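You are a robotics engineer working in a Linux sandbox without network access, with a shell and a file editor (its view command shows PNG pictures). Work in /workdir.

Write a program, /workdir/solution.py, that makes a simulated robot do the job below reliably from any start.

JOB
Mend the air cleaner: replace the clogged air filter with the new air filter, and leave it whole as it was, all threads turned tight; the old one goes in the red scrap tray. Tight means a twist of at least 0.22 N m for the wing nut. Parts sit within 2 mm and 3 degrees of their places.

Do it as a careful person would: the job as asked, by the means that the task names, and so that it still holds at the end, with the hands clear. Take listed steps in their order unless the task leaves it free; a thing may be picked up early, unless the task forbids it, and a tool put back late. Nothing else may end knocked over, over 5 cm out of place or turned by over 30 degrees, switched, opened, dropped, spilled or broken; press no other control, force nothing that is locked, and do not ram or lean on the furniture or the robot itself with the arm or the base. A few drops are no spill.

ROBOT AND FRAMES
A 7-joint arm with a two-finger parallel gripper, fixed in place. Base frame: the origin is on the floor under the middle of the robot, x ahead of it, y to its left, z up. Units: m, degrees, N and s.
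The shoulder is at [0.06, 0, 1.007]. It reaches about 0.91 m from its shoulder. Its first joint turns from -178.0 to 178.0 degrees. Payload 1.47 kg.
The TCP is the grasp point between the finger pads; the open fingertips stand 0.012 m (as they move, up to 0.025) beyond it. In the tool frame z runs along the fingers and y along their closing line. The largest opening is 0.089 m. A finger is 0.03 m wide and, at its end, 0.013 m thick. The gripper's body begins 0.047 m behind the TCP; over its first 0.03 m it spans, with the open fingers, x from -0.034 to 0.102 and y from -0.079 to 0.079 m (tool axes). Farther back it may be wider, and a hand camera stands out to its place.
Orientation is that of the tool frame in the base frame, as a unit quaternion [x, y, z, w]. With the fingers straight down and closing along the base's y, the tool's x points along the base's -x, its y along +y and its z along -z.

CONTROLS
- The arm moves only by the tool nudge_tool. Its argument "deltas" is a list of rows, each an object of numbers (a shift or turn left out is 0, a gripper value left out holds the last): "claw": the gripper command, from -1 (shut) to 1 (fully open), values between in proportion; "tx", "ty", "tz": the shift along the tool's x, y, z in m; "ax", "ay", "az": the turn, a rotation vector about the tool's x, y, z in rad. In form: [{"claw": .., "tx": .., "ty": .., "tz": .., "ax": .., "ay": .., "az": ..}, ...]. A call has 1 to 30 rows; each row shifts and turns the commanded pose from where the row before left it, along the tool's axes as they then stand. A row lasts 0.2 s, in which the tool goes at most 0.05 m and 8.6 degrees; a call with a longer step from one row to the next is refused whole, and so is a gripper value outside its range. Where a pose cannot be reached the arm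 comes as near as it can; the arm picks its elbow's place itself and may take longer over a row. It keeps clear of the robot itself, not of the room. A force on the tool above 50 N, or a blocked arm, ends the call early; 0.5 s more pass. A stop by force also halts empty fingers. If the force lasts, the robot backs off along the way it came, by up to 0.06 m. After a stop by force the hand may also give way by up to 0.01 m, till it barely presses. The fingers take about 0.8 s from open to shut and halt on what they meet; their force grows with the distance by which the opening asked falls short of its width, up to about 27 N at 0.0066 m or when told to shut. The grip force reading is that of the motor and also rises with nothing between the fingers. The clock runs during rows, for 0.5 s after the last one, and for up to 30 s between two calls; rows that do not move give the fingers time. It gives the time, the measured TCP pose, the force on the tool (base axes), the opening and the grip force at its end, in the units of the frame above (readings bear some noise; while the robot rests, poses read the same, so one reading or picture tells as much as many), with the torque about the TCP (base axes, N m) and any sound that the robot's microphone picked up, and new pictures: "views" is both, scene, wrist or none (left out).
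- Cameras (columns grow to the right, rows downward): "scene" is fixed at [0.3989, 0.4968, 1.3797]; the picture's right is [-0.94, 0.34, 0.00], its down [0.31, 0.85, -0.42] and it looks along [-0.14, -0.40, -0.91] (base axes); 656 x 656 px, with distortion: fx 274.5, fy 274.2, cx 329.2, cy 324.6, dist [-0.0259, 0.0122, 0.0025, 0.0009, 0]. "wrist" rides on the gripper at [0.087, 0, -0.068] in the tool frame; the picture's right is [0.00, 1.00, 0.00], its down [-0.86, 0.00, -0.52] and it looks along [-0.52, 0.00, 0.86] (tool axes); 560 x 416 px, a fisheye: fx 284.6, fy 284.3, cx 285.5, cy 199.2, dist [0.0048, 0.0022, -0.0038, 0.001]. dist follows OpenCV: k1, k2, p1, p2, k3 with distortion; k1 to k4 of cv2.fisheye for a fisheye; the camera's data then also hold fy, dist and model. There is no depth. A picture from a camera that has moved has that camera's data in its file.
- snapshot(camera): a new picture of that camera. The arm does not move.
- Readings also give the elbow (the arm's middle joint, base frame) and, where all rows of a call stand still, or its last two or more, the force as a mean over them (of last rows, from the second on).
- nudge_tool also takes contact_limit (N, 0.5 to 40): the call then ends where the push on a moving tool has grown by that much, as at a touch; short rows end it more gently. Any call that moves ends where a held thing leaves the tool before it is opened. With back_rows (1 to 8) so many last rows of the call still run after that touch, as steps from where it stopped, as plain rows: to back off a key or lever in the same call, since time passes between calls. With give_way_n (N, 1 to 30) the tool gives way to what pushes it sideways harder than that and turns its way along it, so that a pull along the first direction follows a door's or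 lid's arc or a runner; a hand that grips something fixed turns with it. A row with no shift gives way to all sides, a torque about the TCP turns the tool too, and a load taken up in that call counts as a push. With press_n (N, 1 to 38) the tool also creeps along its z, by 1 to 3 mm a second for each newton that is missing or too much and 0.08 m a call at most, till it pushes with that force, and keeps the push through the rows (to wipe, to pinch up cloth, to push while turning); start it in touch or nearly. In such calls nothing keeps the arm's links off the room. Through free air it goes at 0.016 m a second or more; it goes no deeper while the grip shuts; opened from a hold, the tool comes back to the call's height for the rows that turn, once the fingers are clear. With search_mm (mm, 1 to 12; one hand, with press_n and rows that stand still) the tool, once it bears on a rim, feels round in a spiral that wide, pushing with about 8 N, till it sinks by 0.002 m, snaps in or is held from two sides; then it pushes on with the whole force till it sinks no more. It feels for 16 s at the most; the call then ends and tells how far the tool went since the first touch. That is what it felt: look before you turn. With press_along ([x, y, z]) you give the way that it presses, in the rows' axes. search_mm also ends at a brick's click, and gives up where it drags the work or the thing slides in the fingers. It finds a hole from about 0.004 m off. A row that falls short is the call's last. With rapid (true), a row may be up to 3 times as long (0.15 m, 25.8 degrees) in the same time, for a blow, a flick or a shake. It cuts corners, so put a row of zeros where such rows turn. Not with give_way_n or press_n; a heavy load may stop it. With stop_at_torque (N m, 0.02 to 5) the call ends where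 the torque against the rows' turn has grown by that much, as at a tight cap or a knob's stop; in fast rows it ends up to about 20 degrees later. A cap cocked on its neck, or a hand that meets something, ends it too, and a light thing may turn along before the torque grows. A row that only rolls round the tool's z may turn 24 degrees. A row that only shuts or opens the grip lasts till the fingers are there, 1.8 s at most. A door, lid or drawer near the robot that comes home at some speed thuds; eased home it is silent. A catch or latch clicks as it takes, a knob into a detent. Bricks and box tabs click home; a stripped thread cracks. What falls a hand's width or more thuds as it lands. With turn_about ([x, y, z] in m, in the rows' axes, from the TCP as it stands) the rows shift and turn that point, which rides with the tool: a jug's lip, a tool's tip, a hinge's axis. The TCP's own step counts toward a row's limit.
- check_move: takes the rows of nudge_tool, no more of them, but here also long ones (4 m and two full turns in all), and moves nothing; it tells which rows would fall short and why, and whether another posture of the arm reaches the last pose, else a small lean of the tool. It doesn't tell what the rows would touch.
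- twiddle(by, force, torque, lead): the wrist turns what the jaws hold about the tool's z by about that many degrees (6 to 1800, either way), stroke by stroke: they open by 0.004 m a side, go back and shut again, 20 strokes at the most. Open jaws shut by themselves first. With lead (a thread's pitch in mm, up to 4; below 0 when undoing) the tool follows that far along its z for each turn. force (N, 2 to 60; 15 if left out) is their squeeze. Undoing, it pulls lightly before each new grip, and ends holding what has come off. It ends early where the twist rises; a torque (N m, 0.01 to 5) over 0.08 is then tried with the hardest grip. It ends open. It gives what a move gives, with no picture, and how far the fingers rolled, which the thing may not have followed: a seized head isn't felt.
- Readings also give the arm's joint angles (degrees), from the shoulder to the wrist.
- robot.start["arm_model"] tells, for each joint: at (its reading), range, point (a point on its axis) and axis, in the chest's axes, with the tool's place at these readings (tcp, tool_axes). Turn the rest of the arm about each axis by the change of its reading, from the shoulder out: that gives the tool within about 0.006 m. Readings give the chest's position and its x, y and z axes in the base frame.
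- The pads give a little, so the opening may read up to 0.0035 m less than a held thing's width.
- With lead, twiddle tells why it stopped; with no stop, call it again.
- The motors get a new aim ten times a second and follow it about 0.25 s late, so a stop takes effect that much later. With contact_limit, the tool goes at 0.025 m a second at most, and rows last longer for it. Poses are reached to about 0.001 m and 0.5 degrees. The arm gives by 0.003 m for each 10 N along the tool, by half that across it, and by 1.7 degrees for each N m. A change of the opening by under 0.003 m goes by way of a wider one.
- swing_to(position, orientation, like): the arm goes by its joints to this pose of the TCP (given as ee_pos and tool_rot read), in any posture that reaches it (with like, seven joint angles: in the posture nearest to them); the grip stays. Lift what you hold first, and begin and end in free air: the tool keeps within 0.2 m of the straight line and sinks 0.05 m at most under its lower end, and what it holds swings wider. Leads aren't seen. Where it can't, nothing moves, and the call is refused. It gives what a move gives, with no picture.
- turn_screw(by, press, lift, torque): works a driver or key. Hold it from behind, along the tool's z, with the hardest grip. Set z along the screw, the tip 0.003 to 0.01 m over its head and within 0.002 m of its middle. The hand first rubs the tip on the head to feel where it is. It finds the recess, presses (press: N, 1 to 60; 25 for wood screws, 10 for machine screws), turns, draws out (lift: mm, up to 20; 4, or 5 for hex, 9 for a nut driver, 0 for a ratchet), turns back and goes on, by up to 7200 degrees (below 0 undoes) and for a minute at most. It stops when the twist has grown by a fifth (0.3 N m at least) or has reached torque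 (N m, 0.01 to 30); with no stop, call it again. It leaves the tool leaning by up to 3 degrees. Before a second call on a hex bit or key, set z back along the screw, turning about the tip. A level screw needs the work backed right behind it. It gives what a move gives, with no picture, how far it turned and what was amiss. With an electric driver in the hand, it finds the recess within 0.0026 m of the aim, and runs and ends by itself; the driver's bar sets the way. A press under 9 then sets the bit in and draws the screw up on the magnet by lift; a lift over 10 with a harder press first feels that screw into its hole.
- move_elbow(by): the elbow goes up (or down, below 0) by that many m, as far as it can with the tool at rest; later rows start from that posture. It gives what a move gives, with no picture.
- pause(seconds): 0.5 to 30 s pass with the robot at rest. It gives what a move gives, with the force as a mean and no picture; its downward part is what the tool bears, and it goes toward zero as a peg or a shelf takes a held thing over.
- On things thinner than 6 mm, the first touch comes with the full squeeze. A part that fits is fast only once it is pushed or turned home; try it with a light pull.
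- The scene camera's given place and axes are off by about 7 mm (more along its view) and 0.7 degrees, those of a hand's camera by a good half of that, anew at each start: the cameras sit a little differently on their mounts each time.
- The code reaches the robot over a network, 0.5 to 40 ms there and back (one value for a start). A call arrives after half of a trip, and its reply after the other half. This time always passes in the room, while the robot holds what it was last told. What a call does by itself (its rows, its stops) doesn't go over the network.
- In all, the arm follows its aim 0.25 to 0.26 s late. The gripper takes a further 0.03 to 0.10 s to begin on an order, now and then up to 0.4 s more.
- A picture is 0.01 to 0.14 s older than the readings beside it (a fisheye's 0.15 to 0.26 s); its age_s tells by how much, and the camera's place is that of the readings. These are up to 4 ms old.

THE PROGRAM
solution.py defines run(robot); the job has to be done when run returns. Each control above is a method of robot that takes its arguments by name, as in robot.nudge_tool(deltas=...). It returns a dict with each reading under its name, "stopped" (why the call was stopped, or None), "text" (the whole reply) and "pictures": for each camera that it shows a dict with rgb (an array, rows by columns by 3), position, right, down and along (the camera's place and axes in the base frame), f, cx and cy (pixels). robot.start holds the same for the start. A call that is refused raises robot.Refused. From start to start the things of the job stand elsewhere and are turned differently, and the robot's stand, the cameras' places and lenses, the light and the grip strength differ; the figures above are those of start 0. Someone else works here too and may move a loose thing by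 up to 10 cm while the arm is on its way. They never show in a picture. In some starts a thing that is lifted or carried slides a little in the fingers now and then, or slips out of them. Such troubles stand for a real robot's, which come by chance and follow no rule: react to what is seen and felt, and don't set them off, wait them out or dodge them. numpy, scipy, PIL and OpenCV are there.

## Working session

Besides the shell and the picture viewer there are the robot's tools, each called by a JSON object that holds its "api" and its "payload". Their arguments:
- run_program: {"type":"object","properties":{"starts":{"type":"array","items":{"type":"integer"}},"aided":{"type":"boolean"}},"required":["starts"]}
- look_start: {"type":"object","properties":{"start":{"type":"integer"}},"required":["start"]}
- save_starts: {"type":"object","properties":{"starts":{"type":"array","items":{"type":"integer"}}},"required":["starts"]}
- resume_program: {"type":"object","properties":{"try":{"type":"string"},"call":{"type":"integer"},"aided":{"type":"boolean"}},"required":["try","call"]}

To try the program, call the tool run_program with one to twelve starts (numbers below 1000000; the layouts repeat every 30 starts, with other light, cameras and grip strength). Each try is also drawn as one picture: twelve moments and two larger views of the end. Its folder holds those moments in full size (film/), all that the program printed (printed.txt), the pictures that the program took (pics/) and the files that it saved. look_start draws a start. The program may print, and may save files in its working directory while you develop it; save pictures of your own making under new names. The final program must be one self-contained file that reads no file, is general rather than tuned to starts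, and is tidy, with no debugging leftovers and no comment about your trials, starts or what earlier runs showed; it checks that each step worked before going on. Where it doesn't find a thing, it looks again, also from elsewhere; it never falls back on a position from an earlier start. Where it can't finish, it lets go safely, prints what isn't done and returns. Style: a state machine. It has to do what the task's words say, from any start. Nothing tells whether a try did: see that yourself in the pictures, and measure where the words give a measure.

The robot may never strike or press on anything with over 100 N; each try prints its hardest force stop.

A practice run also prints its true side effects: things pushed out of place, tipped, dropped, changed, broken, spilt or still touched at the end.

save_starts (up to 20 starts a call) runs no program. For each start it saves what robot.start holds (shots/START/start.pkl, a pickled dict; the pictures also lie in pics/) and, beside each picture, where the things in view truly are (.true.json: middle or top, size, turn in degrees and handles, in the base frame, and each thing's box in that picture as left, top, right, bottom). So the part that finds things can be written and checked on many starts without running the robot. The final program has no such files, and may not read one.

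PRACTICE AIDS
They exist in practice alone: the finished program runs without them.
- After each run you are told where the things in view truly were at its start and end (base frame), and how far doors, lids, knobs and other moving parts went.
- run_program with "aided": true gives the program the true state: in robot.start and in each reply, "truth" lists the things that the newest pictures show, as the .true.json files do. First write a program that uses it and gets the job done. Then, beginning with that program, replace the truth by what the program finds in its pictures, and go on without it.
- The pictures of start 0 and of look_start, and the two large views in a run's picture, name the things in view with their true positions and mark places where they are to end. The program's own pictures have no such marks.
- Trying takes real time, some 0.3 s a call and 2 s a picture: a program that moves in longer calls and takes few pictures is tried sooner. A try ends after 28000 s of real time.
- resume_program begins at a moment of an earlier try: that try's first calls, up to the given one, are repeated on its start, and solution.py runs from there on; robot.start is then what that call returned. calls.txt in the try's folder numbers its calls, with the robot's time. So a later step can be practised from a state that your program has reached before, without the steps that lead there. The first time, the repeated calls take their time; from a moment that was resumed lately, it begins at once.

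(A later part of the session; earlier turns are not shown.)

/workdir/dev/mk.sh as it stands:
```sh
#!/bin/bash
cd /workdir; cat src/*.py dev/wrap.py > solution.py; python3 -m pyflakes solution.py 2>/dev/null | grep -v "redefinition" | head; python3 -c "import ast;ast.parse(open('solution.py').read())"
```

```bash
cd /workdir; sed -n 1,260p src/60_hands.py
```

```text
# ---------------------------------------------------------------- handling the parts

AZIMUTHS = np.arange(0.0, 360.0, 15.0)
LEANS = (0, 5, -5, 10, -10, 15, 20, 25, 30, 35, 40, 45, 50)
WIDE_LEANS = np.arange(-55.0, 81.0, 5.0)
SEARCH = [np.zeros(3)] + [radius * heading(deg) for radius, gap in ((0.0015, 60), (0.003, 45)) for deg in range(0, 360, gap)]


@dataclass
class Hold:
    """A part in the fingers."""

    kind: Kind
    grip: Grip
    foot: np.ndarray            # in the tool's axes
    lean: float                 # that of the hand when the part is upright
    fallen: bool = False        # taken up as it lay
    top: float = None           # of a nut that stays lying: where its top points, counted from the hand's azimuth
    bias: np.ndarray = 0.0      # the camera's error in foot and lean

    def base(self, lean):
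        """The point under the part's middle and level with its lowest point, in the tool's axes, at a lean of the hand."""
        upright, up = down(0, self.lean), down(0, lean)[2]
        corners = (np.vstack(self.kind.shape) - self.kind.middle) @ upright
        return self.foot + self.kind.middle @ upright + up * (corners @ up).min()


def comfort(clear):
    """What the room around the hand is worth."""
    return np.minimum(clear, 0.025) + 3 * np.minimum(clear, 0.008)


def cramp(clear):
    """What it costs that the middle of the arm's links comes so near to something."""
    return np.where(clear > FOREARM_R - 0.015, 2 * np.maximum(FOREARM_R + 0.005 - clear, 0), np.inf)


def wing_tip_pad(lean, above):
    """The point of the pads that takes the nut's wing tips, if these are that far above what the nut lies on."""
    sine, cosine = np.sin(np.radians(lean)), np.cos(np.radians(lean))
    aside = 0.008 * np.clip(3 * sine, -1, 1)
    deeper = np.clip((above - 0.001 - (0.015 - abs(aside)) * abs(sine)) / cosine, 0.002, 0.007)
    return np.array([-aside, 0.0, tips(2 * WING_R) - deeper])


def count_near(places, poses):
    return sum(np.linalg.norm((places - point)[..., :2], axis=-1) < 0.035 for point, _ in poses)


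class Handler:
    """Finds, picks, carries, sets down and inserts the parts around the cleaner."""

    def __init__(self, arm, axis, bench):
        self.arm, self.axis, self.bench = arm, axis, bench
        self.places = {}
        self.hold = None
        self.balked = set()                 # the parts that could not be picked as they stand
        self.tried = defaultdict(list)      # for each part, the grasps and the free places that have not led on

    def note(self, kind, pose):
        self.places[kind] = pose
        self.bench.put(kind, kind.solids, pose)

    def review(self, view, but=None):
        """Follows the things on the bench that someone has moved, and tells whether there were any."""
        moved = False
        for kind, pose in list(self.places.items()):
            if kind is not but and kind in self.bench.things:
                seen = find_part(kind, view, self.bench, pose, 0.16)
                if seen is not None:
                    self.note(kind, seen)
                    moved |= flat(seen, pose) > 0.012
        return moved

    def next_grasps(self, feet, az, lean):
        """The poses in which the hand can take the fallen nut again, once it has let go of it so."""
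        top = self.hold.top
        if top is None and abs(self.hold.lean - lean) > 50:
            top = 0 if self.hold.lean > lean else 180
        if top is None:
            wings = az + (90 if self.arm.gap > 2 * BY_WINGS.width else 0)
            return [(feet + BY_WINGS.offset(0, 0), wings + flip, 0) for flip in (0, 180)]
        wing_tips = feet + HUB_R * UP + 0.005 * heading(az + top)
        return [(wing_tips - down(az + top + flip, tip) @ wing_tip_pad(tip, HUB_R), az + top + flip, tip) for flip, tip in ((0, -15), (180, 35))]

    def stance(self, kind, feet, bonus=0.0, azimuths=AZIMUTHS):
        """Of these places and azimuths, the one that leaves the hand most room with least lean: foot, az, lean."""
        arm, hold, heights = self.arm, self.hold, self.bench.heights(kind)
        fallen = hold is not None and hold.fallen
        if fallen and kind is WING_NUT:
            heights = np.maximum(heights, self.bench.footprints([np.vstack(self.bench.things[SCRAP_TRAY])]))
        room = self.bench.room(heights)
        fingers = finger_points((hold.grip if hold else kind.grip).opening)
        over, bonus = at(self.axis, CARRY_Z), np.broadcast_to(bonus, len(feet))

        def ease(tcp, az, lean, toll=0.0):
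            hand = down(az, lean)
            clear = np.minimum(palm_room(room, tcp, hand), room(tcp[:, None] + fingers @ hand.T).min(1))
            return comfort(clear) - toll * (clear < 0.002) - cramp(room(arm.links(tcp, az, lean)).min(1))

        if fallen:
            leans = sorted((kind.toll(hold.lean, lean), lean) for lean in WIDE_LEANS)
        else:
            leans = [(0.0, hold.lean)] if hold else [(abs(lean) * (0.01 if kind is WING_NUT else 0.0006), lean) for lean in LEANS]
        best = (-np.inf, None)
        for (cost, lean), az in product(leans, azimuths):
            tcp = self.tcp_for(feet, az, lean) if hold else feet + kind.grip.offset(az, lean)
            roll = arm.roll_at(tcp, az)
            score = bonus - cost - 0.00003 * abs(roll) - 0.0005 * max(abs(lean) - 35, 0) * abs(np.sin(np.radians(roll)))
            fine = (score + comfort(1.0) > best[0]) & arm.reaches(tcp, az, lean)
            fine &= tcp[:, 2] + (PALM @ down(az, lean)[2]).min() > BENCH_Z + 0.006
            if kind is not WING_NUT and not fallen:
                fine &= (abs(arm.roll_at(over, az)) <= MAX_ROLL) & (abs(arm.roll_at(over, az) - roll) < 90)
                fine &= arm.span(over, az, lean) <= FULL_SPAN
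            if fine.any():
                eased = ease(tcp[fine], az, lean, 0.3 * fallen)
                if kind is WING_NUT and fallen:
                    later = [ease(*pose, 0.05) - 0.08 * ~arm.reaches(*pose) for pose in self.next_grasps(feet[fine], az, lean)]
                    eased = np.minimum(eased, np.max(later, 0))
                score = score[fine] + eased
                if score.max() > best[0]:
                    best = (score.max(), (feet[fine][np.argmax(score)], az, lean))
        if best[1] is None:
            raise Trouble(f"the hand cannot get at a place for the {kind.name}")
        return best[1]

    def parking(self, kind):
        """A free place that is near the cleaner and in easy reach, with nothing else under the way to it."""
        spots, margins = self.bench.free_spots(kind.radius, kind)
        if not len(spots):
            raise Trouble(f"no room for the {kind.name}")
        far = np.linalg.norm((spots - self.axis)[:, :2], axis=1)
        strain = np.maximum(self.arm.span(spots + kind.grip.offset(0, 0), 0, 0) - EASY_SPAN + 0.015, 0)
        may_roll = kind is not WING_NUT and self.hold and self.hold.fallen
        margins = np.minimum(margins, 0.07 if may_roll else 0.02) - 0.05 * count_near(spots, self.tried[kind])
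        for other in {NEW_FILTER, LID, SCRAP_TRAY} & set(self.bench.things) - {kind}:
            way = self.axis + np.linspace(0, 1, 15)[:, None, None] * (spots - self.axis)
            passing = np.linalg.norm((way - self.places[other])[..., :2], axis=-1).min(0)
            margins -= 0.4 * np.maximum(kind.radius + other.radius - passing, 0)
        upright = kind is WING_NUT and self.hold.top is None
        return self.stance(kind, spots, margins - 0.04 * far - 0.2 * strain - upright * np.minimum(3 * strain, 0.1))

    def cruise(self):
        """The height at which the hand crosses the bench; low with the nut, which would bounce away if it fell."""
        if self.hold and self.hold.kind is WING_NUT:
            return NUT_CARRY_Z
        return CARRY_Z + (0.025 if self.hold and self.hold.fallen else 0.0)

    def in_front(self, point, z):
        """A point at that height, brought forward from the board to the cleaner's line."""
        back = self.bench.grid.rot[:, 1]
        return at(point - back * max((at(point, 0) - self.axis) @ back, 0.0), z)

    def go(self, point, az, lean):
        self.keep()
        self.arm.go(self.arm.within_reach(point, az, lean), az, lean)

    def rise(self):
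        """Goes up, warily until the fingers are clear of what is around them."""
        arm = self.arm
        clear = max(arm.pos[2] + 0.025, STUD_TOP + 0.03 if flat(arm.pos, self.axis) < 0.04 else 0.0)
        if arm.pos[2] < STUD_TOP + 0.05 and arm.feel(at(arm.pos, clear), arm.az, arm.lean, 12.0, step=0.005):
            raise Trouble("the hand is held back")
        if arm.pos[2] < self.cruise() - 0.005:
            self.go(at(arm.pos, self.cruise()), arm.az, arm.lean)

    def travel(self, point, az, lean):
        """Goes up, across with little lean and warily down to a point. Wide turns are made away from the board."""
        arm, z = self.arm, self.cruise()
        if flat(point, arm.pos) > 0.015 or abs(arm.turn_to(point, az)) > 25 or abs(lean - arm.lean) > 3:
            self.rise()
            slight = np.clip(lean, -30, 35)
            if abs(arm.lean) > 37:
                self.go(arm.pos, arm.az, np.clip(arm.lean, -30, 35))
                arm.unwind()
            if abs(arm.turn_to(point, az)) > 25:
                place = self.in_front(max(arm.pos, point, key=lambda end: flat(end, self.axis)) if self.hold else self.axis, z)
                if flat(arm.pos, place) > 0.03:
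                    self.go(place, arm.az, arm.lean)
                self.go(place, az, slight)
            for leg in sorted({slight, lean}, key=abs):
                self.go(at(point, max(z, point[2])), az, leg)
        self.keep()
        if point[2] < min(arm.pos[2], z) - 0.01:
            if abs(lean) > 22:
                arm.call("move_elbow", by=0.2)
            if arm.feel(point, az, lean, 5.0, step=0.005):
                raise Trouble("something is in the hand's way")
        elif np.linalg.norm(point - arm.pos) > 0.003 or abs(wrap(az - arm.az)) > 2:
            arm.go(point, az, lean)

    def view_from(self, place):
        """A picture from over a place, the hand turned the way that has room."""
        point = self.in_front(at(place, 0), self.cruise())
        az = self.arm.az if abs(self.arm.roll_at(point, self.arm.az)) < 100 else self.arm.bearing(point)
        lean = self.arm.least_lean(point, az)
        self.travel(self.arm.within_reach(point, az, lean), az, lean)
        return self.check_hold() if self.hold else self.arm.look()

    def lookouts(self, kind):
        """The place where a thing last was, then places along the bench."""
        along = self.bench.grid.rot[:, 0]
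        last = [at(self.places[kind], 0)] if kind in self.places else []
        return last + [self.axis + shift * along for shift in (-0.12, 0.12, 0.0, -0.26, 0.3)]

    def locate(self, kind):
        """Looks for a thing that stands on the bench."""
        for place in self.lookouts(kind):
            pose = find_part(kind, self.view_from(place), self.bench, place, 0.25)
            if pose is not None:
                self.note(kind, pose)
                return pose
        raise Trouble(f"the {kind.name} does not stand in sight")

    def look_round(self, place):
        """Pictures of a place from three sides."""
        arm, views = self.arm, []
        point = self.in_front(place, CARRY_Z + 0.025)
        for roll in sorted((-75, 0, 75), reverse=bool(arm.roll_at(arm.pos, arm.az) > 0)):
            az = arm.bearing(point) - roll
            lean = arm.least_lean(point, az)
            (self.go if views else self.travel)(arm.within_reach(point, az, lean), az, lean)
            views.append(arm.look())
        return views

    def search(self, kind):
        """Looks for a lost part, however it lies; gives its turn, its foot and whether it stands ready to be picked."""
        for place in self.lookouts(kind):
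            for _ in range(2):
                views = self.look_round(place)
                self.review(views[1], kind)
                pose = None if kind is OLD_FILTER else find_standing(kind, views, self.bench, place)
                if pose is not None and kind not in self.balked and self.gap_around(kind, at(pose, BENCH_Z)[None]) > kind.radius:
                    self.note(kind, pose)
                    return turn(UP, pose[2]), at(pose, BENCH_Z), True
                rot, foot, merit = find_fallen(kind, views, self.bench, place)
                if merit <= 0.4 and pose is not None:
                    rot, foot, merit = turn(UP, pose[2]), at(pose, BENCH_Z), 1.0
                near, place = flat(foot + rot @ kind.middle, place) < 0.06, foot + rot @ kind.middle
                if merit > 0.4 and near:
                    self.places[kind] = place
                    return rot, foot, False
                if merit < 0.2:
                    break
        raise Trouble(f"the {kind.name} is not in sight")

    def gap_around(self, kind, points):
        """The least distance of points at a part from the cleaner and the other things."""
        return self.bench.room_at(points.mean(0), self.bench.footprints(self.bench.solids(kind)))(points).min()

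    def pick(self, kind):
        """Picks a standing part off the bench, looking again on the way down."""
        arm, pose = self.arm, self.places[kind]
        self.balked.add(kind)
        for attempt in range(6):
            azimuths = pose[2] + np.array([0.0, 180.0]) if kind is WING_NUT else AZIMUTHS
            foot, az, lean = self.stance(kind, at(pose, BENCH_Z)[None], azimuths=azimuths)
            for height in (0.11, 0.045):
```

```bash
cd /workdir; sed -n 261,520p src/60_hands.py
```

```text
                self.travel(arm.within_reach(foot + kind.grip.offset(az, lean) + height * UP, az, lean), az, lean)
                view = arm.look()
                seen = find_part(kind, view, self.bench, pose, 0.15)
                if seen is None:
                    pose = self.locate(kind)
                    break
                turned_by = wrap(seen[2] - az, 180) if kind is WING_NUT else 0
                moved, pose, foot = flat(seen, pose), seen, at(seen, BENCH_Z)
                self.note(kind, pose)
                if moved > 0.012 or abs(turned_by) > 12 or (height > 0.1 and attempt < 2 and self.review(view, kind)):
                    break
                az += turned_by
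                fingers = foot + kind.grip.offset(az, lean) + finger_points(kind.grip.opening) @ down(az, lean).T
                if self.gap_around(kind, fingers) < 0.001:
                    raise Trouble(f"the fingers have no room at the {kind.name}")
            else:
                return self.grasp(kind, foot, az, lean)
        raise Trouble(f"the {kind.name} does not stay in place")

    def grasp(self, kind, foot, az, lean):
        """Takes a standing part by its usual grip and lifts it."""
        arm, grip = self.arm, kind.grip
        tcp = foot + grip.offset(az, lean)
        self.tried[kind].append((tcp, down(az, lean)))
        self.travel(tcp + 0.04 * UP, az, lean)
        arm.open(grip.opening)
        arm.settle(tcp + 0.028 * UP, az, lean, 0.001)
        if arm.feel(tcp, az, lean, 3.0, step=0.004):
            raise Trouble(f"the fingers struck something at the {kind.name}")
        arm.settle(tcp, az, lean)
        arm.shut()
        if abs(arm.gap - grip.width) > min(0.004, 0.6 * grip.width):
            raise Trouble(f"the fingers did not close on the {kind.name}")
        self.take(Hold(kind, grip, arm.rot.T @ (foot - arm.pos) * [1, 0, 1], arm.lean))
        self.tried[kind].clear()
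        seen = self.sight_hold(arm.look())
        if seen is not None:
            self.hold.bias = seen - [*self.hold.foot, self.hold.lean]
        self.lift()

    def ways_to_right(self, kind, rot, foot):
        """The grasps that let a fallen part be stood up, each as its cost, its hold and the hand's point, azimuth and lean."""
        axis = rot[:, 2]
        first = azimuth(axis if abs(axis[2]) < 0.9 or kind is not WING_NUT else rot[:, 0])
        ends = [(axis, foot)] + [(-axis, foot + FILTER_H * axis)] * (kind.traces is FILTER)
        lowest = (np.vstack(kind.shape) @ rot[2]).min()
        afters = range(-20, 46, 5) if kind is WING_NUT else range(-30, 61, 5)
        for (axis, foot), grip, az in product(ends, kind.grips, first + AZIMUTHS):
            cosine = min(abs(down(az)[:, 1] @ (axis if grip.across is None else rot[:, grip.across])), 1.0)
            misfit = np.degrees(np.arcsin(cosine) if grip.across is None else np.arccos(cosine))
            tilt = np.degrees(np.arctan2(axis @ heading(az), axis[2]))
            for lean in WIDE_LEANS[WIDE_LEANS <= 55] if misfit <= grip.misfit else ():
                against = wrap(lean + tilt)
                if grip.leans[0] <= abs(against) <= grip.leans[1]:
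                    height, pad = grip.meeting(against)
                    if grip is BY_WING_TIPS:
                        height, pad = WING_TIP_H, wing_tip_pad(lean, WING_TIP_H * axis[2] - lowest)
                    hold = Hold(kind, grip, pad - height * down(0, against)[2], against, True)
                    cost = LEAN_COST * lean ** 2 + 0.0005 * misfit + min(kind.toll(against, after) for after in afters)
                    yield cost, hold, foot + height * axis - down(az, lean) @ pad, az, lean

    def ways_to_shift_nut(self, rot, foot):
        """The grasps of the nut, however it lies, that only serve to bring it to a place with more room."""
        body, reach = np.vstack(NUT_SOLIDS) @ rot.T + foot, tips(2 * HUB_R)
        under = at(foot + rot @ WING_NUT.middle, body[:, 2].min())
        azimuths, tilt = self.places[SCRAP_TRAY][2] + AZIMUTHS, np.degrees(np.arccos(np.clip(rot[2, 2], -1, 1)))
        top, least = azimuth(rot[:, 2 if tilt < 155 else 1]), max(WING_NUT.toll(tilt, 0) - 0.06, 0.09)
        for az, lean, along, floor in product(azimuths, range(-20, 41, 10), np.linspace(-0.012, 0.012, 5), (0.001, PLATE_H)):
            hand = down(az, lean)
            held = np.array([along, 0.0, reach]) - (floor + 0.015 * abs(hand[2, 0]) + along * hand[2, 0]) * hand[2]
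            x, _, z = ((body - under) @ hand + held).T
            cost = least + LEAN_COST * lean ** 2 + 0.12 * np.mean((abs(x) > 0.014) | (z > reach - 0.001))
            hold = Hold(WING_NUT, BY_WING_TIPS, held, lean, True, top - az if tilt > 25 else None)
            yield cost, hold, under - hand @ held, az, lean

    def ways_to_shift_filter(self, kind, rot, foot):
        """The grasps of a lying filter by its ends, which only serve to bring it to a place with more room."""
        middle, lying = foot + rot @ kind.middle, abs(rot[2, 2]) < 0.3
        for side, lean, beyond in product((-90, 90), range(-50, 51, 10), (0.006, -0.008)) if lying else ():
            az, held = azimuth(rot[:, 2]) + side, (tips(FILTER_H) - beyond) * UP
            hold = Hold(kind, BY_ENDS, held - FILTER_R * down(az, lean)[2], lean, True)
            yield 0.15 + LEAN_COST * lean ** 2 - beyond, hold, middle - down(az, lean) @ held, az, lean

    def plan_rescue(self, kind, rot, foot):
        """The grasp of a fallen part that has most room and lets it be stood up best (hold, point, azimuth, lean), or None."""
        arm, room = self.arm, self.bench.room_at(foot + rot @ kind.middle, self.bench.heights(kind))

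        def clear(points):
            return np.minimum(room(points), points[..., 2] - BENCH_Z)

        def worth(cost, hold, tcp, az, lean):
            hand = down(az, lean)
            path = tcp - np.array([0.0, 0.03, 0.065])[:, None] * hand[:, 2]
            if abs(arm.roll_at(tcp, az)) > MAX_ROLL or arm.span(tcp, az, lean) > FULL_SPAN:
                return -np.inf
            palm, fingers = palm_room(clear, path, hand).min(), clear(path[:, None] + finger_points(hold.grip.opening) @ hand.T)
            if palm < 0.003 or fingers.min() < -0.006:
                return -np.inf
            tried = sum(np.linalg.norm(tcp - point) < 0.015 and np.trace(hand.T @ was) > 2.85 for point, was in self.tried[kind])
            cost += 0.05 * tried + cramp(clear(arm.links(tcp, az, lean)).min()) + 4 * np.maximum(-fingers, 0).sum()
            return comfort(palm) + 10 * min(fingers.min(), 0.003) - cost

        ways = list(self.ways_to_right(kind, rot, foot))
        if kind is not LID:
            ways += self.ways_to_shift_nut(rot, foot) if kind is WING_NUT else self.ways_to_shift_filter(kind, rot, foot)
        ways = [(cost + 3 * abs(aside), hold, tcp + aside * down(az)[:, 1], az, lean)
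                for cost, hold, tcp, az, lean in ways for aside in (0.0, -0.004, 0.004)]
        best = max(ways, key=lambda way: worth(*way))
        return best[1:] if worth(*best) > -np.inf else None

    def rescue(self, hold, tcp, az, lean):
        """Takes up a fallen part by that grasp."""
        arm, kind = self.arm, hold.kind
        self.tried[kind].append((tcp, down(az, lean)))
        ready = tcp - 0.065 * down(az, lean)[:, 2]
        arm.open(hold.grip.opening)
        self.travel(ready, az, lean)
        arm.settle(ready, az, lean, 0.001)
        if arm.feel(tcp, az, lean, 2.0, step=0.003) and np.linalg.norm(arm.pos - tcp) > 0.006:
            arm.feel(ready, az, lean, 10.0, step=0.005)
            raise Trouble(f"the fingers struck something at the {kind.name}")
        arm.shut()
        self.take(hold)
        self.lift()

    def take(self, hold):
        self.hold = hold
        self.bench.things.pop(hold.kind, None)
        self.balked.discard(hold.kind)

    def holding(self):
        return self.hold is not None and self.arm.gap > 0.4 * self.hold.grip.width

    def keep(self):
        if self.hold and not self.holding():
            raise Slip(f"the {self.hold.kind.name} is not in the fingers")

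    def sight_hold(self, view):
        """The foot and the lean of the held part as its outline gives them, or None."""
        arm, hold = self.arm, self.hold
        if hold.kind is WING_NUT or hold.fallen:
            return None

        def place(values, *_):
            return arm.rot @ down(0, values[3]).T, arm.pos + arm.rot @ values[:3]

        for slide in (0, 0.01, 0.02):
            guess = np.r_[hold.foot - slide * arm.rot[2], hold.lean] + hold.bias
            values, agrees = fit(place, [(view, hold.kind.traces)], guess, [0.004, 0.001, 0.004, 4], (10, 6, 3, 2))
            if agrees > hold.kind.least:
                return values
        return None

    def check_hold(self):
        """Makes sure that the part is still in the fingers and follows a slide; gives the picture."""
        arm, hold = self.arm, self.hold
        view = arm.look()
        self.keep()
        seen = self.sight_hold(view)
        if seen is not None:
            seen -= hold.bias
            if np.linalg.norm(seen[:3] - hold.foot) > 0.0012 or abs(seen[3] - hold.lean) > 1.5:
                hold.foot, hold.lean = seen[:3] * [1, 0, 1], seen[3]
        view.fingers += [solid @ (arm.rot @ down(0, hold.lean).T).T + self.foot() for solid in hold.kind.solids]
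        return view

    def lift(self):
        self.rise()
        self.check_hold()

    def tcp_for(self, foot, az, lean=None):
        lean = self.hold.lean if lean is None else lean
        return foot - down(az, lean) @ self.hold.base(lean)

    def foot(self):
        return self.arm.pos + self.arm.rot @ self.hold.foot

    def carry(self, foot, az, lean):
        """Brings the held part over a point; gives a picture."""
        tcp = self.tcp_for(foot, az, lean)
        self.travel(self.arm.within_reach(at(tcp, max(tcp[2], self.cruise())), az, lean), az, lean)
        return self.check_hold()

    def release(self):
        arm, hold = self.arm, self.hold
        self.places[hold.kind], self.hold = self.foot(), None
        arm.open(max(hold.grip.opening, 0.02))
        if hold.grip.beside:
            arm.feel(arm.pos - 0.07 * arm.rot[:, 2], arm.az, arm.lean, 10.0, step=0.005)
        self.rise()

    def lower(self):
        """Goes straight down until something bears the held part."""
        arm = self.arm
        if abs(arm.lean) > 37:
            self.travel(at(arm.pos, self.cruise()), arm.az, np.clip(arm.lean, -30, 35))
        arm.feel(at(arm.pos, self.tcp_for(at(arm.pos, BENCH_Z - 0.01), arm.az, arm.lean)[2]), arm.az, arm.lean, 2.0, step=0.004)

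    def withdraw(self):
        """Opens the fingers a little and takes the hand up."""
        if self.hold:
            self.places[self.hold.kind], self.hold = self.foot(), None
        self.arm.open(min(self.arm.gap + 0.015, FULL_GAP))
        self.rise()

    def set_down(self, foot, az, lean):
        """Lowers the held part until it bears, and lets go."""
        arm, name = self.arm, self.hold.kind.name
        self.travel(self.tcp_for(foot + 0.025 * UP, az, lean), az, lean)
        self.check_hold()
        lean = lean if self.hold.fallen else self.hold.lean
        tcp = self.tcp_for(foot, az, lean)
        if not arm.feel(tcp - 0.02 * UP, az, lean, 2.0):
            raise Trouble(f"the {name} did not touch down")
        if arm.pos[2] > tcp[2] + 0.015 and not self.hold.fallen:
            raise Trouble(f"something is in the way of the {name}")
        self.release()

    def park(self):
        """Sets the held part down on a free place of the bench; gives that place."""
        kind = self.hold.kind
        for _ in range(4):
            foot, az, lean = self.parking(kind)
            if not self.review(self.carry(foot, az, lean)):
                break
        self.tried[kind].append((foot, down(az, lean)))
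        self.set_down(foot, az, lean)
        self.tried[kind].pop()
        return np.array([foot[0], foot[1], az])

    def scrap(self):
        """Sets the held part down in the middle of the tray."""
        for _ in range(4):
            foot, az, lean = self.stance(self.hold.kind, at(self.places[SCRAP_TRAY], TRAY_FLOOR)[None])
            seen = find_part(SCRAP_TRAY, self.carry(foot, az, lean), self.bench, foot, 0.2)
            self.note(SCRAP_TRAY, self.locate(SCRAP_TRAY) if seen is None else seen)
            if flat(self.places[SCRAP_TRAY], foot) < 0.012:
                return self.set_down(foot, az, lean)
        raise Trouble("the scrap tray does not stay in place")

    def insert(self):
        """Lowers the held part over the stud to its seat, feeling round for the way in, and lets go."""
        arm, az, kind = self.arm, self.arm.az, self.hold.kind
        self.carry(at(self.axis, STUD_TOP + 0.02), az, self.hold.lean)
        arm.settle(self.tcp_for(at(self.axis, STUD_TOP + 0.02), az), az, self.hold.lean, 0.002)
        if arm.feel(self.tcp_for(at(self.axis, kind.seat + 0.028), az), az, self.hold.lean, 4.0, step=0.005):
            raise Trouble(f"the {kind.name} caught on the stud")
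        for offset in SEARCH:
            self.check_hold()
            arm.settle(self.tcp_for(at(self.axis + offset, kind.seat + 0.024), az), az, self.hold.lean)
            arm.feel(self.tcp_for(at(self.axis + offset, kind.seat - 0.004), az), az, self.hold.lean, 4.0)
            self.check_hold()
            if self.foot()[2] < kind.seat + 0.003:
                return self.release()
            arm.go(arm.pos + 0.012 * UP)
        raise Trouble(f"the {kind.name} does not go down on its seat")
```

```bash
cd /workdir; cat src/70_job.py
```

```text
# ---------------------------------------------------------------- the job

UNDO, DO_UP = -1, 1
STROKE_END = 90.0
ON_HUB, PINCH_GAP = 0.0342, 0.008
NEXT_STEP = {
    (OLD_FILTER, LID, WING_NUT): "unscrew",
    (OLD_FILTER, LID): "remove_cover",
    (OLD_FILTER,): "scrap_old",
    (): "fit_filter",
    (NEW_FILTER,): "fit_cover",
    (NEW_FILTER, LID): "start_nut",
    (NEW_FILTER, LID, WING_NUT): "tighten",
}


class Job:
    """The state machine: each state is a method that does one step, checks it and names the next."""

    def __init__(self, robot):
        self.robot, self.arm = robot, Arm(robot)
        self.cleaner = self.tray = self.hands = None
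        self.views = []
        self.stack = (OLD_FILTER, LID, WING_NUT)
        self.part = None
        self.tight_z = None
        self.nut_left = False   # it has fallen beside the cleaner and waits until the cover is off

    def run(self):
        state, visits, troubles = "survey", Counter(), Counter()
        while state != "done":
            visits[state] += 1
            if visits[state] > 48 or max(troubles.values(), default=0) > 7:
                names = ", ".join(kind.name for kind in self.stack) or "nothing"
                print(f"Not done: stopped at the step '{state}'. On the cleaner: {names}.")
                return
            try:
                state = getattr(self, state)()
            except (Trouble, self.robot.Refused) as trouble:
                print(f"{state}: {trouble}")
                troubles[self.stack, self.part, str(trouble)] += 1
                if self.hands:
                    self.let_go(isinstance(trouble, Slip))
                state = "recover" if self.part else state
        print("The air cleaner is mended.")

    def let_go(self, slipped):
        """Puts down what the fingers hold, on a free place or else where it is, and takes the hand up."""
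        hands = self.hands
        for step in (hands.lift, hands.park, hands.lower, hands.withdraw):
            try:
                if step == hands.withdraw or (hands.holding() and not slipped):
                    step()
            except (Trouble, self.robot.Refused) as trouble:
                print(f"{step.__name__}: {trouble}")
                slipped = isinstance(trouble, Slip)

    def restack(self, stack):
        """Records what is on the cleaner and gives the step that follows from it."""
        self.stack = stack
        parts = [solid + (kind.seat - BENCH_Z) * UP for kind in stack for solid in kind.solids]
        self.hands.bench.put("cleaner", BASE + parts, self.cleaner)
        return NEXT_STEP[stack]

    def take_on(self, kind):
        """Makes a part the one in work; it no longer counts as being on the cleaner."""
        self.part = kind
        self.hands.places.setdefault(kind, self.hands.axis)
        self.restack(tuple(other for other in self.stack if other is not kind))

    def survey(self):
        """Finds the scrap tray with the scene camera, and the cleaner beside it with the hand's camera."""
        arm = self.arm
        scene = View(self.robot.snapshot(camera="scene")["pictures"]["scene"])
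        reds = [(arm.bearing(place), flat(place, arm.shoulder)) for score, place, _ in find_trays(scene, arm.shoulder, 0.95, 3) if score > 0.35]
        stops = [(bearing + aside, far) for aside in (0, 15, -15) for bearing, far in reds if 0.3 < far < 0.9]
        stops += [(bearing, 0.55) for bearing in (0, 35, 70, 100, 50, 15, -20, -50, -80, -110, -65, -35)]
        arm.go(at(arm.pos, max(arm.pos[2], 1.12)))
        for bearing, far in stops:
            guess = arm.shoulder + far * heading(bearing)
            try:
                arm.swing(arm.within_reach(at(guess, 1.10) - 0.055 * heading(bearing), bearing, 22), bearing, 22)
            except self.robot.Refused:
                continue
            self.views = [arm.look()]
            score, tray, yaw = find_trays(self.views[0], guess, 0.4)[0]
            self.cleaner = find_cleaner(self.views[0], tray) if score > 0.6 else None
            if self.cleaner is not None:
                self.tray = np.array([tray[0], tray[1], yaw])
                return "measure"
        raise Trouble("the air cleaner is not in sight")

    def measure(self):
        """Looks at the cleaner from all round, which fixes its axis and how the camera sits on the hand."""
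        arm, views = self.arm, []
        for z, roll in ((1.02, 0), (0.96, 130), (0.90, 90), (0.90, 0), (0.90, -90), (0.96, -130)):
            point, az = at(self.cleaner, z), arm.bearing(self.cleaner) - roll
            lean = arm.least_lean(point, az)
            arm.go(arm.within_reach(point, az, lean), az, lean)
            views.append(arm.look())

        def place(values, view, part):
            view.remount(values[:6])
            return turn(UP, values[8 if part is PLATE else 9]), at(values[6:8], BENCH_Z if part is PLATE else WING_NUT.seat)

        spread = [0.004] * 3 + [0.007] * 3 + [0.01, 0.01, 5, 10]
        rough, _ = fit(place, [(view, PLATE) for view in views], [0] * 6 + [*self.cleaner, 0], spread, (12, 6, 3))
        nut = best_standing(views[3], NUT, [[*rough[6:8], yaw] for yaw in range(0, 180, 30)], WING_NUT.seat, 0.4)
        if nut is None:
            raise Trouble("the wing nut does not show on the cleaner")
        sights = [(view, part) for view in views for part in (PLATE, NUT)]
        values, agrees = fit(place, sights, [*rough[:9], nut[2]], spread, (5, 3, 2, 2))
        if agrees < 0.6:
            raise Trouble("the views of the cleaner do not agree")
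        arm.mount, self.cleaner = values[:6], values[6:9]
        self.views += views
        for view in self.views:
            view.remount(arm.mount)
        return "chart"

    def chart(self):
        """Charts the bench from the views so far, with the tray and the new filter on it."""
        axis = at(self.cleaner, 0)
        bench = Bench(axis, self.cleaner[2])
        self.hands = Handler(self.arm, axis, bench)
        self.hands.note(SCRAP_TRAY, self.tray)
        for view in self.views[:2]:
            self.hands.review(view)
        self.restack(self.stack)
        bench.chart(self.views)
        for view in self.views[1:]:
            pose = find_part(NEW_FILTER, view, bench, axis, 0.4)
            if pose is not None:
                self.hands.note(NEW_FILTER, pose)
                break
        else:
            self.hands.locate(NEW_FILTER)
        bench.chart(self.views)
        return "unscrew"

    def nut_on_stud(self):
        """The height and the wings' azimuth of the nut on the stud, or None. Glare may call for a second look."""
        arm, axis = self.arm, self.hands.axis
        first = np.clip(arm.roll_at(axis, arm.az), -MAX_ROLL, MAX_ROLL)
        for roll in (first, first - np.copysign(70, first)):
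            self.hands.travel(at(axis, 0.915), arm.bearing(axis) - roll, 0)
            if arm.gap < 0.04:
                arm.open(0.05)
            seen = find_on_axis(WING_NUT, arm.look(), axis)
            if seen is not None:
                return seen
        return None

    def pinch_nut(self, sense):
        """Pinches the wings of the nut on the stud, the wrist at the start of a stroke; gives the TCP's height."""
        arm, axis = self.arm, self.hands.axis
        seen = self.nut_on_stud()
        if seen is None:
            raise Trouble("the wing nut is not on the stud")
        z, wings = seen
        az = arm.bearing(axis) - sense * (wrap(sense * arm.roll_at(axis, wings) + 50, 180) - 50)
        arm.go(at(axis, 0.915), az, 0)
        arm.open(PINCH_GAP)
        arm.settle(at(axis, z + ON_HUB + 0.012), az, 0)
        met = arm.feel(at(axis, z + ON_HUB - 0.004), az, 0, 2.0, step=0.001)
        if not met or abs(arm.pos[2] - z - ON_HUB) > 0.003:
            raise Trouble("the fingertips did not come down on the nut's hub")
        height = arm.pos[2] + 0.001
        self.regrip(height, az)
        return height

    def regrip(self, height, az):
        self.arm.settle(at(self.hands.axis, height), az, 0, 0.0006)
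        self.arm.shut()
        if abs(self.arm.gap - BY_WINGS.width) > 0.002:
            raise Trouble("the fingers did not close on the nut's wings")

    def next_stroke(self, sense, height):
        """Lets go of the wings, rolls back by half a turn and pinches them again."""
        az = self.arm.az + 180 * sense
        self.arm.open(0.05)
        self.arm.roll(-180 * sense)
        self.regrip(height, az)

    def stroke_left(self, sense):
        return STROKE_END - sense * self.arm.roll_at(self.hands.axis, self.arm.az)

    def nut_is_caught(self):
        """Tries the pinched nut with a light pull."""
        arm, start = self.arm, self.arm.pos[2]
        for pulls in range(1, 7):
            arm.rows([{"tz": -0.0015}])
            if arm.weight() > 3.0:
                arm.rows([{"tz": 0.0015 * pulls}])
                return True
            if arm.pos[2] > start + 0.003:
                break
        return False

    def unscrew(self):
        arm, hands = self.arm, self.hands
        self.take_on(WING_NUT)
        height = self.pinch_nut(UNDO)
        self.tight_z = self.tight_z or height
        for strokes in range(24):
            if height > self.tight_z + 0.004 and not self.nut_is_caught():
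                hands.take(Hold(WING_NUT, BY_WINGS, np.array([0, 0, ON_HUB + 0.001]), 0.0))
                hands.lift()
                hands.note(WING_NUT, hands.park())
                return "remove_cover"
            if strokes:
                self.next_stroke(UNDO, height)
            stroke, near_end = self.stroke_left(UNDO), height > self.tight_z + 0.003
            stopped = arm.roll(-stroke, stop_at_torque=0.25) if near_end else arm.roll(-stroke)
            if not near_end and (stopped or arm.gap > BY_WINGS.width + 0.003):
                raise Trouble("the wings slipped in the fingers")
            height += PITCH * (stroke - self.stroke_left(UNDO)) / 360
        raise Trouble("the wing nut does not come off")

    def is_seated(self, kind):
        """Whether a picture shows the part in its place on the cleaner."""
        if kind is WING_NUT:
            return self.nut_on_stud() is not None
        seen = find_on_axis(kind, self.hands.view_from(self.hands.axis), self.hands.axis)
        return seen is not None and abs(seen[0] - kind.seat) < 0.0035

    def expect_seated(self, kind):
        if not self.is_seated(kind):
            self.take_on(kind)
            raise Trouble(f"the {kind.name} is not on its seat")

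    def is_scrapped(self, rot, foot):
        """Whether the clogged filter, lying so, is wholly in the tray."""
        tray = self.hands.places[SCRAP_TRAY]
        corners = (BARREL @ rot.T + foot - at(tray, TRAY_FLOOR)) @ turn(UP, tray[2])
        return corners[:, 2].min() < 0.007 and (abs(corners[:, :2]) < [TRAY_X + 0.003, TRAY_Y + 0.003]).all()

    def remove_cover(self):
        hands = self.hands
        self.expect_seated(LID)
        self.take_on(LID)
        _, az, lean = hands.parking(LID)
        hands.grasp(LID, at(hands.axis, LID.seat), az, lean)
        hands.note(LID, hands.park())
        return NEXT_STEP[self.stack]

    def scrap_old(self):
        hands = self.hands
        self.expect_seated(OLD_FILTER)
        self.take_on(OLD_FILTER)
        _, az, lean = hands.stance(OLD_FILTER, at(hands.places[SCRAP_TRAY], TRAY_FLOOR)[None])
        hands.grasp(OLD_FILTER, at(hands.axis, OLD_FILTER.seat), az, lean)
        hands.scrap()
        view = self.arm.look()
        hands.bench.mark(OLD_FILTER, view)
        if view.sample(view.marks, ring(0.022, FILTER_H)[0] + hands.places[OLD_FILTER]).mean() < 0.4:
            raise Trouble("the clogged filter does not stand where it was set down")
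        return self.scrapped(np.eye(3), hands.places[OLD_FILTER])

    def scrapped(self, rot, foot):
        self.hands.bench.things["scrap"] = [BARREL * 1.08 @ rot.T + foot]
        return "fit_filter"

    def fit_part(self, kind):
        if self.nut_left:
            self.part, self.nut_left = WING_NUT, False
            return "recover"
        self.take_on(kind)
        self.hands.pick(kind)
        self.hands.insert()
        return self.restack(self.stack + (kind,))

    def fit_filter(self):
        return self.fit_part(NEW_FILTER)

    def fit_cover(self):
        return self.fit_part(LID)

    def start_nut(self):
        arm, hands = self.arm, self.hands
        self.expect_seated(LID)
        self.take_on(WING_NUT)
        hands.pick(WING_NUT)
        if abs(hands.hold.lean) > 2:
            raise Trouble("the wing nut must be taken anew with the hand upright")
        az = arm.bearing(hands.axis) + 140
        hands.carry(at(hands.axis, STUD_TOP), az, 0)
        hands.travel(hands.tcp_for(at(hands.axis, STUD_TOP + 0.015), az), az, 0)
        for offset in SEARCH[:7]:
            hands.check_hold()
            arm.settle(hands.tcp_for(at(hands.axis + offset, STUD_TOP + 0.009), az), az, 0)
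            if not arm.feel(hands.tcp_for(at(hands.axis + offset, STUD_TOP - 0.004), az), az, 0, 2.0, step=0.001):
                raise Trouble("the wing nut did not meet the stud")
            arm.rows([{"tz": 0.001}])
            arm.roll(280, step=12, stop_at_torque=0.2)
            if self.nut_is_caught():
                hands.release()
                return self.restack(self.stack + (WING_NUT,))
            arm.go(arm.pos + 0.008 * UP)
        raise Trouble("the wing nut does not take the thread")

    def tighten(self):
        arm = self.arm
        height = self.pinch_nut(DO_UP)
        for _ in range(24):
            stroke = self.stroke_left(DO_UP)
            while self.stroke_left(DO_UP) > 5:
                step = 22.5 if height > self.tight_z + 0.0015 else 8
                if not arm.roll(self.stroke_left(DO_UP), step, stop_at_torque=0.2):
                    break
                if self.snug():
                    arm.open(0.03)
                    return "inspect"
            height = max(height - PITCH * stroke / 360, self.tight_z)
            self.next_stroke(DO_UP, height)
        raise Trouble("the wing nut does not get tight")

    def snug(self):
        """Turns on by small steps while the nut resists, and tells whether it became tight."""
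        arm = self.arm
        for steps in range(1, 11):
            arm.roll(5)
            twist = arm.twist()
            if twist > TIGHT:
                return True
            if twist < 0.1 and steps >= 3:
                break
        return False

    def inspect(self):
        seen = self.nut_on_stud()
        if seen is None:
            raise Trouble("the wing nut does not show on the stud")
        if seen[0] > WING_NUT.seat + 0.0013:
            print("inspect: the wing nut is tight too high up, so the cover is set anew")
            return "unscrew"
        self.hands.rise()
        return "done"

    def recover(self):
        """Finds out where the part in work is, and takes it up and sets it right if it has fallen."""
        hands, kind = self.hands, self.part
        self.take_on(kind)
        hands.bench.things.pop(kind, None)
        if flat(hands.places[kind], hands.axis) < 0.08 and self.is_seated(kind):
            return self.restack(self.stack + (kind,))
        rot, foot, ready = hands.search(kind)
        if kind is OLD_FILTER and self.is_scrapped(rot, foot):
            return self.scrapped(rot, foot)
        if ready:
            return NEXT_STEP[self.stack]
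        if LID in self.stack and flat(foot, hands.axis) < 0.12 and foot[2] < LID.seat:
            hands.note(kind, at(foot, 0))
            self.nut_left = True
            return "remove_cover"
        grasp = hands.plan_rescue(kind, rot, foot)
        if grasp is None and kind is WING_NUT and NEW_FILTER not in self.stack:
            print("recover: the wing nut is left lying until the bench is clearer")
            hands.note(kind, at(foot, 0))
            return NEXT_STEP[self.stack]
        if grasp is None:
            raise Trouble(f"the hand cannot get at the {kind.name}")
        hands.rescue(*grasp)
        (hands.scrap if kind is OLD_FILTER else hands.park)()
        return "recover"


def run(robot):
    Job(robot).run()
```

```bash
cd /workdir; dev/mk.sh; tail -5 solution.py; cp -r src src_v7; cat dev/ev.sh
```

```text
    try: job.run()
    except Exception: _say(_tb.format_exc()); print(_tb.format_exc()[-400:])
    finally:
        for v in _views: v['picture']={k:x for k,x in v['picture'].items() if k!='rgb'}
        _pk.dump(dict(views=_views,cleaner=job.cleaner,mount=job.arm.mount,bench=job.hands and (job.hands.bench.like,job.hands.bench.unlike)),open('log.pkl','wb'))
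#!/bin/bash
# ev.sh run : events
awk '/^[0-9]+ t=/{n=$1} /^DROP|FOUND|RESCUE|LETGO|PRINT|Error|Traceback/{print n, $0} /TRUE/{if($NF>8)print n,$0}' runs/$1/log.txt | sed -E 's/ +/ /g; s/; the commanded pose.*//' | cut -c1-${2:-130}
```

{"api": "run_program", "payload": {"starts": [128,130,131,132,133,134,135,136,137,138,139,140], "aided": true}}

```text
start 128: the program ran to its end; ended at 781 s after 434 calls; force stops 0; side effects: none; picture: runs/049_start128/film.png
truly, at the start (base frame, m): new air filter middle [0.115, -0.68, 0.775], turned 25.0 degrees; air cleaner cover middle [0.272, -0.598, 0.814], turned 45.0 degrees; wing nut middle [0.272, -0.598, 0.851], turned 45.0 degrees; scrap top [0.401, -0.449, 0.744], turned 61.0 degrees; air cleaner leaflet middle [0.111, -0.429, 0.873], turned 46.0 degrees
truly, at the end (base frame, m): air cleaner cover middle [0.272, -0.598, 0.814], turned 45.0 degrees; wing nut middle [0.272, -0.598, 0.851], turned -165.0 degrees; clogged air filter middle [0.402, -0.449, 0.779], turned 60.0 degrees; scrap top [0.401, -0.449, 0.744], turned 61.0 degrees; air cleaner leaflet middle [0.111, -0.429, 0.873], turned 46.0 degrees; red scrap tray middle [0.401, -0.449, 0.756], turned 61.0 degrees
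start_nut: the fingers did not close on the wing nut
The air cleaner is mended.

start 130: the program ran to its end; ended at 656 s after 393 calls; force stops 0; side effects: none; picture: runs/049_start130/film.png
truly, at the start (base frame, m): new air filter middle [0.783, 0.119, 0.775], turned -130.0 degrees; air cleaner cover middle [0.668, 0.202, 0.814], turned 135.0 degrees; wing nut middle [0.668, 0.202, 0.851], turned 135.0 degrees; scrap top [0.537, 0.325, 0.744], turned 146.0 degrees; air cleaner leaflet middle [0.491, 0.051, 0.873], turned 137.0 degrees
truly, at the end (base frame, m): air cleaner cover middle [0.669, 0.202, 0.814], turned 136.0 degrees; wing nut middle [0.668, 0.202, 0.851], turned -91.0 degrees; clogged air filter middle [0.538, 0.325, 0.779], turned 136.0 degrees; scrap top [0.537, 0.325, 0.744], turned 146.0 degrees; air cleaner leaflet middle [0.491, 0.051, 0.873], turned 137.0 degrees; red scrap tray middle [0.537, 0.325, 0.756], turned 146.0 degrees; oil plunger middle [0.972, -0.01, 0.756], turned 135.0 degrees
The air cleaner is mended.

start 131: the program ran to its end; ended at 692 s after 418 calls; force stops 0; side effects: none; picture: runs/049_start131/film.png
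truly, at the start (base frame, m): new air filter middle [0.401, 0.614, 0.775], turned -28.0 degrees; air cleaner cover middle [0.23, 0.615, 0.814], turned 180.0 degrees; wing nut middle [0.23, 0.615, 0.851], turned 180.0 degrees; scrap top [0.051, 0.606, 0.744], turned -175.0 degrees; air cleaner leaflet middle [0.23, 0.374, 0.873], turned 180.0 degrees
truly, at the end (base frame, m): air cleaner cover middle [0.23, 0.615, 0.814], turned 175.0 degrees; wing nut middle [0.23, 0.615, 0.851], turned -19.0 degrees; clogged air filter middle [0.05, 0.606, 0.779], turned 177.0 degrees; scrap top [0.051, 0.606, 0.744], turned -175.0 degrees; air cleaner leaflet middle [0.23, 0.374, 0.873], turned 180.0 degrees; red scrap tray middle [0.051, 0.606, 0.756], turned -175.0 degrees; short socket wrench middle [0.62, 0.55, 0.807], turned -90.0 degrees; oil plunger middle [0.594, 0.68, 0.756], turned 180.0 degrees
The air cleaner is mended.

start 132: the program ran to its end; ended at 751 s after 444 calls; force stops 0; side effects: none; picture: runs/049_start132/film.png
truly, at the start (base frame, m): new air filter middle [0.113, 0.572, 0.775], turned 168.0 degrees; air cleaner cover middle [0.32, 0.535, 0.814], turned 0.0 degrees; wing nut middle [0.32, 0.535, 0.851], turned 0.0 degrees; scrap top [0.504, 0.507, 0.744], turned -2.0 degrees; red scrap tray middle [0.504, 0.507, 0.756], turned -2.0 degrees
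truly, at the end (base frame, m): air cleaner cover middle [0.32, 0.534, 0.814], turned 3.0 degrees; wing nut middle [0.32, 0.535, 0.851], turned 150.0 degrees; clogged air filter middle [0.502, 0.505, 0.779], turned 0.0 degrees; scrap top [0.504, 0.507, 0.744], turned -2.0 degrees; air cleaner leaflet middle [0.326, 0.766, 0.873], turned -1.0 degrees; red scrap tray middle [0.504, 0.507, 0.756], turned -2.0 degrees; short socket wrench middle [-0.07, 0.6, 0.807], turned 90.0 degrees; oil plunger middle [-0.044, 0.47, 0.756], turned 0.0 degrees; rotor screw middle [-0.082, 0.47, 0.755], turned 0.0 degrees
fit_cover: a part slipped out of the fingers
The air cleaner is mended.

start 133: the program ran to its end; ended at 646 s after 374 calls; force stops 0; side effects: none; picture: runs/049_start133/film.png
truly, at the start (base frame, m): new air filter middle [0.77, 0.1, 0.775], turned -166.0 degrees; air cleaner cover middle [0.633, 0.308, 0.814], turned 135.0 degrees; wing nut middle [0.633, 0.308, 0.851], turned 135.0 degrees; scrap top [0.505, 0.421, 0.744], turned 124.0 degrees; air cleaner leaflet middle [0.481, 0.146, 0.873], turned 136.0 degrees; short socket wrench middle [0.863, -0.014, 0.807], turned -135.0 degrees
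truly, at the end (base frame, m): air cleaner cover middle [0.632, 0.308, 0.814], turned 121.0 degrees; wing nut middle [0.633, 0.308, 0.851], turned -65.0 degrees; clogged air filter middle [0.504, 0.423, 0.779], turned 120.0 degrees; scrap top [0.505, 0.421, 0.744], turned 124.0 degrees; air cleaner leaflet middle [0.481, 0.146, 0.873], turned 136.0 degrees; red scrap tray middle [0.505, 0.421, 0.756], turned 124.0 degrees; short socket wrench middle [0.863, -0.014, 0.807], turned -135.0 degrees
The air cleaner is mended.

start 134: the program ran to its end; ended at 749 s after 425 calls; force stops 0; side effects: none; picture: runs/049_start134/film.png
truly, at the start (base frame, m): new air filter middle [0.603, -0.36, 0.775], turned 55.0 degrees; air cleaner cover middle [0.665, -0.18, 0.814], turned 90.0 degrees; wing nut middle [0.665, -0.18, 0.851], turned 90.0 degrees; scrap top [0.644, -0.011, 0.744], turned 109.0 degrees; air cleaner leaflet middle [0.424, -0.18, 0.873], turned 90.0 degrees; red scrap tray middle [0.644, -0.011, 0.756], turned 109.0 degrees
truly, at the end (base frame, m): air cleaner cover middle [0.665, -0.18, 0.814], turned 98.0 degrees; wing nut middle [0.665, -0.18, 0.851], turned -112.0 degrees; clogged air filter middle [0.643, -0.008, 0.779], turned 90.0 degrees; scrap top [0.644, -0.011, 0.744], turned 109.0 degrees; red scrap tray middle [0.644, -0.011, 0.756], turned 109.0 degrees; air cleaner leaflet middle [0.424, -0.18, 0.873], turned 90.0 degrees; short socket wrench middle [0.6, -0.57, 0.807], turned 180.0 degrees
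unscrew: a part slipped out of the fingers
fit_cover: a part slipped out of the fingers
fit_cover: a part slipped out of the fingers
The air cleaner is mended.

start 135: the program ran to its end; ended at 793 s after 459 calls; force stops 0; side effects: none; picture: runs/049_start135/film.png
truly, at the start (base frame, m): new air filter middle [0.749, 0.038, 0.775], turned -130.0 degrees; air cleaner cover middle [0.668, 0.202, 0.814], turned 135.0 degrees; wing nut middle [0.668, 0.202, 0.851], turned 135.0 degrees; scrap top [0.538, 0.35, 0.744], turned 126.0 degrees; air cleaner leaflet middle [0.526, 0.0, 0.873], turned 135.0 degrees; red scrap tray middle [0.538, 0.35, 0.756], turned 126.0 degrees
truly, at the end (base frame, m): air cleaner cover middle [0.668, 0.202, 0.814], turned 179.0 degrees; wing nut middle [0.668, 0.202, 0.851], turned -78.0 degrees; clogged air filter middle [0.535, 0.35, 0.779], turned -177.0 degrees; air cleaner leaflet middle [0.526, 0.0, 0.873], turned 135.0 degrees; red scrap tray middle [0.538, 0.35, 0.756], turned 126.0 degrees; oil plunger middle [0.972, -0.01, 0.756], turned 135.0 degrees
remove_cover: a part slipped out of the fingers
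fit_cover: a part slipped out of the fingers
The air cleaner is mended.

start 136: the program ran to its end; ended at 666 s after 384 calls; force stops 0; side effects: none; picture: runs/049_start136/film.png
truly, at the start (base frame, m): new air filter middle [0.776, 0.123, 0.775], turned -172.0 degrees; air cleaner cover middle [0.668, 0.202, 0.814], turned 135.0 degrees; wing nut middle [0.668, 0.202, 0.851], turned 135.0 degrees; scrap top [0.543, 0.362, 0.744], turned 123.0 degrees; air cleaner leaflet middle [0.453, 0.096, 0.873], turned 132.0 degrees
truly, at the end (base frame, m): air cleaner cover middle [0.668, 0.202, 0.814], turned 134.0 degrees; wing nut middle [0.668, 0.202, 0.851], turned -76.0 degrees; clogged air filter middle [0.545, 0.364, 0.779], turned 75.0 degrees; air cleaner leaflet middle [0.453, 0.096, 0.873], turned 132.0 degrees; red scrap tray middle [0.543, 0.362, 0.756], turned 123.0 degrees; short socket wrench middle [0.898, -0.12, 0.807], turned -135.0 degrees
The air cleaner is mended.

start 137: the program ran to its end; ended at 617 s after 362 calls; force stops 0; side effects: none; picture: runs/049_start137/film.png
truly, at the start (base frame, m): new air filter middle [0.385, 0.587, 0.775], turned 12.0 degrees; air cleaner cover middle [0.435, 0.38, 0.814], turned -90.0 degrees; wing nut middle [0.435, 0.38, 0.851], turned -90.0 degrees; scrap top [0.426, 0.178, 0.744], turned -96.0 degrees
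truly, at the end (base frame, m): air cleaner cover middle [0.435, 0.38, 0.814], turned -87.0 degrees; wing nut middle [0.435, 0.38, 0.851], turned -48.0 degrees; clogged air filter middle [0.427, 0.175, 0.779], turned -90.0 degrees; scrap top [0.426, 0.178, 0.744], turned -96.0 degrees; air cleaner leaflet middle [0.67, 0.381, 0.873], turned -89.0 degrees; red scrap tray middle [0.426, 0.178, 0.756], turned -96.0 degrees; short socket wrench middle [0.5, 0.77, 0.807], turned 0.0 degrees
The air cleaner is mended.

start 138: the program ran to its end; ended at 641 s after 383 calls; force stops 0; side effects: none; picture: runs/049_start138/film.png
truly, at the start (base frame, m): new air filter middle [0.439, 0.531, 0.775], turned 166.0 degrees; air cleaner cover middle [0.435, 0.28, 0.814], turned -90.0 degrees; wing nut middle [0.435, 0.28, 0.851], turned -90.0 degrees; scrap top [0.453, 0.074, 0.744], turned -82.0 degrees
truly, at the end (base frame, m): air cleaner cover middle [0.435, 0.281, 0.814], turned -91.0 degrees; wing nut middle [0.435, 0.28, 0.851], turned -52.0 degrees; clogged air filter middle [0.454, 0.072, 0.779], turned -90.0 degrees; scrap top [0.453, 0.074, 0.744], turned -82.0 degrees; air cleaner leaflet middle [0.67, 0.277, 0.873], turned -88.0 degrees; red scrap tray middle [0.453, 0.074, 0.756], turned -82.0 degrees; short socket wrench middle [0.5, 0.67, 0.807], turned 0.0 degrees; oil plunger middle [0.37, 0.644, 0.756], turned -90.0 degrees; rotor screw middle [0.37, 0.682, 0.755], turned -90.0 degrees
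The air cleaner is mended.

start 139: the program ran to its end; ended at 726 s after 419 calls; force stops 0; side effects: none; picture: runs/049_start139/film.png
truly, at the start (base frame, m): new air filter middle [0.678, -0.25, 0.775], turned 22.0 degrees; air cleaner cover middle [0.506, -0.463, 0.814], turned -135.0 degrees; wing nut middle [0.506, -0.463, 0.851], turned -135.0 degrees; scrap top [0.381, -0.592, 0.744], turned -133.0 degrees
truly, at the end (base frame, m): air cleaner cover middle [0.506, -0.463, 0.814], turned -137.0 degrees; wing nut middle [0.506, -0.463, 0.851], turned 40.0 degrees; clogged air filter middle [0.379, -0.592, 0.779], turned -135.0 degrees; scrap top [0.381, -0.592, 0.744], turned -133.0 degrees; air cleaner leaflet middle [0.667, -0.617, 0.873], turned -137.0 degrees; red scrap tray middle [0.381, -0.592, 0.756], turned -133.0 degrees; short socket wrench middle [0.827, -0.233, 0.807], turned -45.0 degrees; oil plunger middle [0.717, -0.16, 0.756], turned -135.0 degrees
start_nut: the wing nut must be taken anew with the hand upright
The air cleaner is mended.

start 140: the program ran to its end; ended at 655 s after 393 calls; force stops 0; side effects: none; picture: runs/049_start140/film.png
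truly, at the start (base frame, m): new air filter middle [0.594, -0.424, 0.775], turned 137.0 degrees; air cleaner cover middle [0.615, -0.28, 0.814], turned 90.0 degrees; wing nut middle [0.615, -0.28, 0.851], turned 90.0 degrees; scrap top [0.655, -0.105, 0.744], turned 97.0 degrees; air cleaner leaflet middle [0.394, -0.211, 0.873], turned 92.0 degrees
truly, at the end (base frame, m): air cleaner cover middle [0.615, -0.28, 0.814], turned 89.0 degrees; wing nut middle [0.615, -0.28, 0.851], turned -120.0 degrees; clogged air filter middle [0.655, -0.103, 0.779], turned 90.0 degrees; scrap top [0.655, -0.105, 0.744], turned 97.0 degrees; air cleaner leaflet middle [0.394, -0.211, 0.873], turned 92.0 degrees; red scrap tray middle [0.655, -0.105, 0.756], turned 97.0 degrees; short socket wrench middle [0.55, -0.67, 0.807], turned 180.0 degrees; oil plunger middle [0.68, -0.644, 0.756], turned 90.0 degrees; rotor screw middle [0.68, -0.682, 0.755], turned 90.0 degrees
The air cleaner is mended.
```

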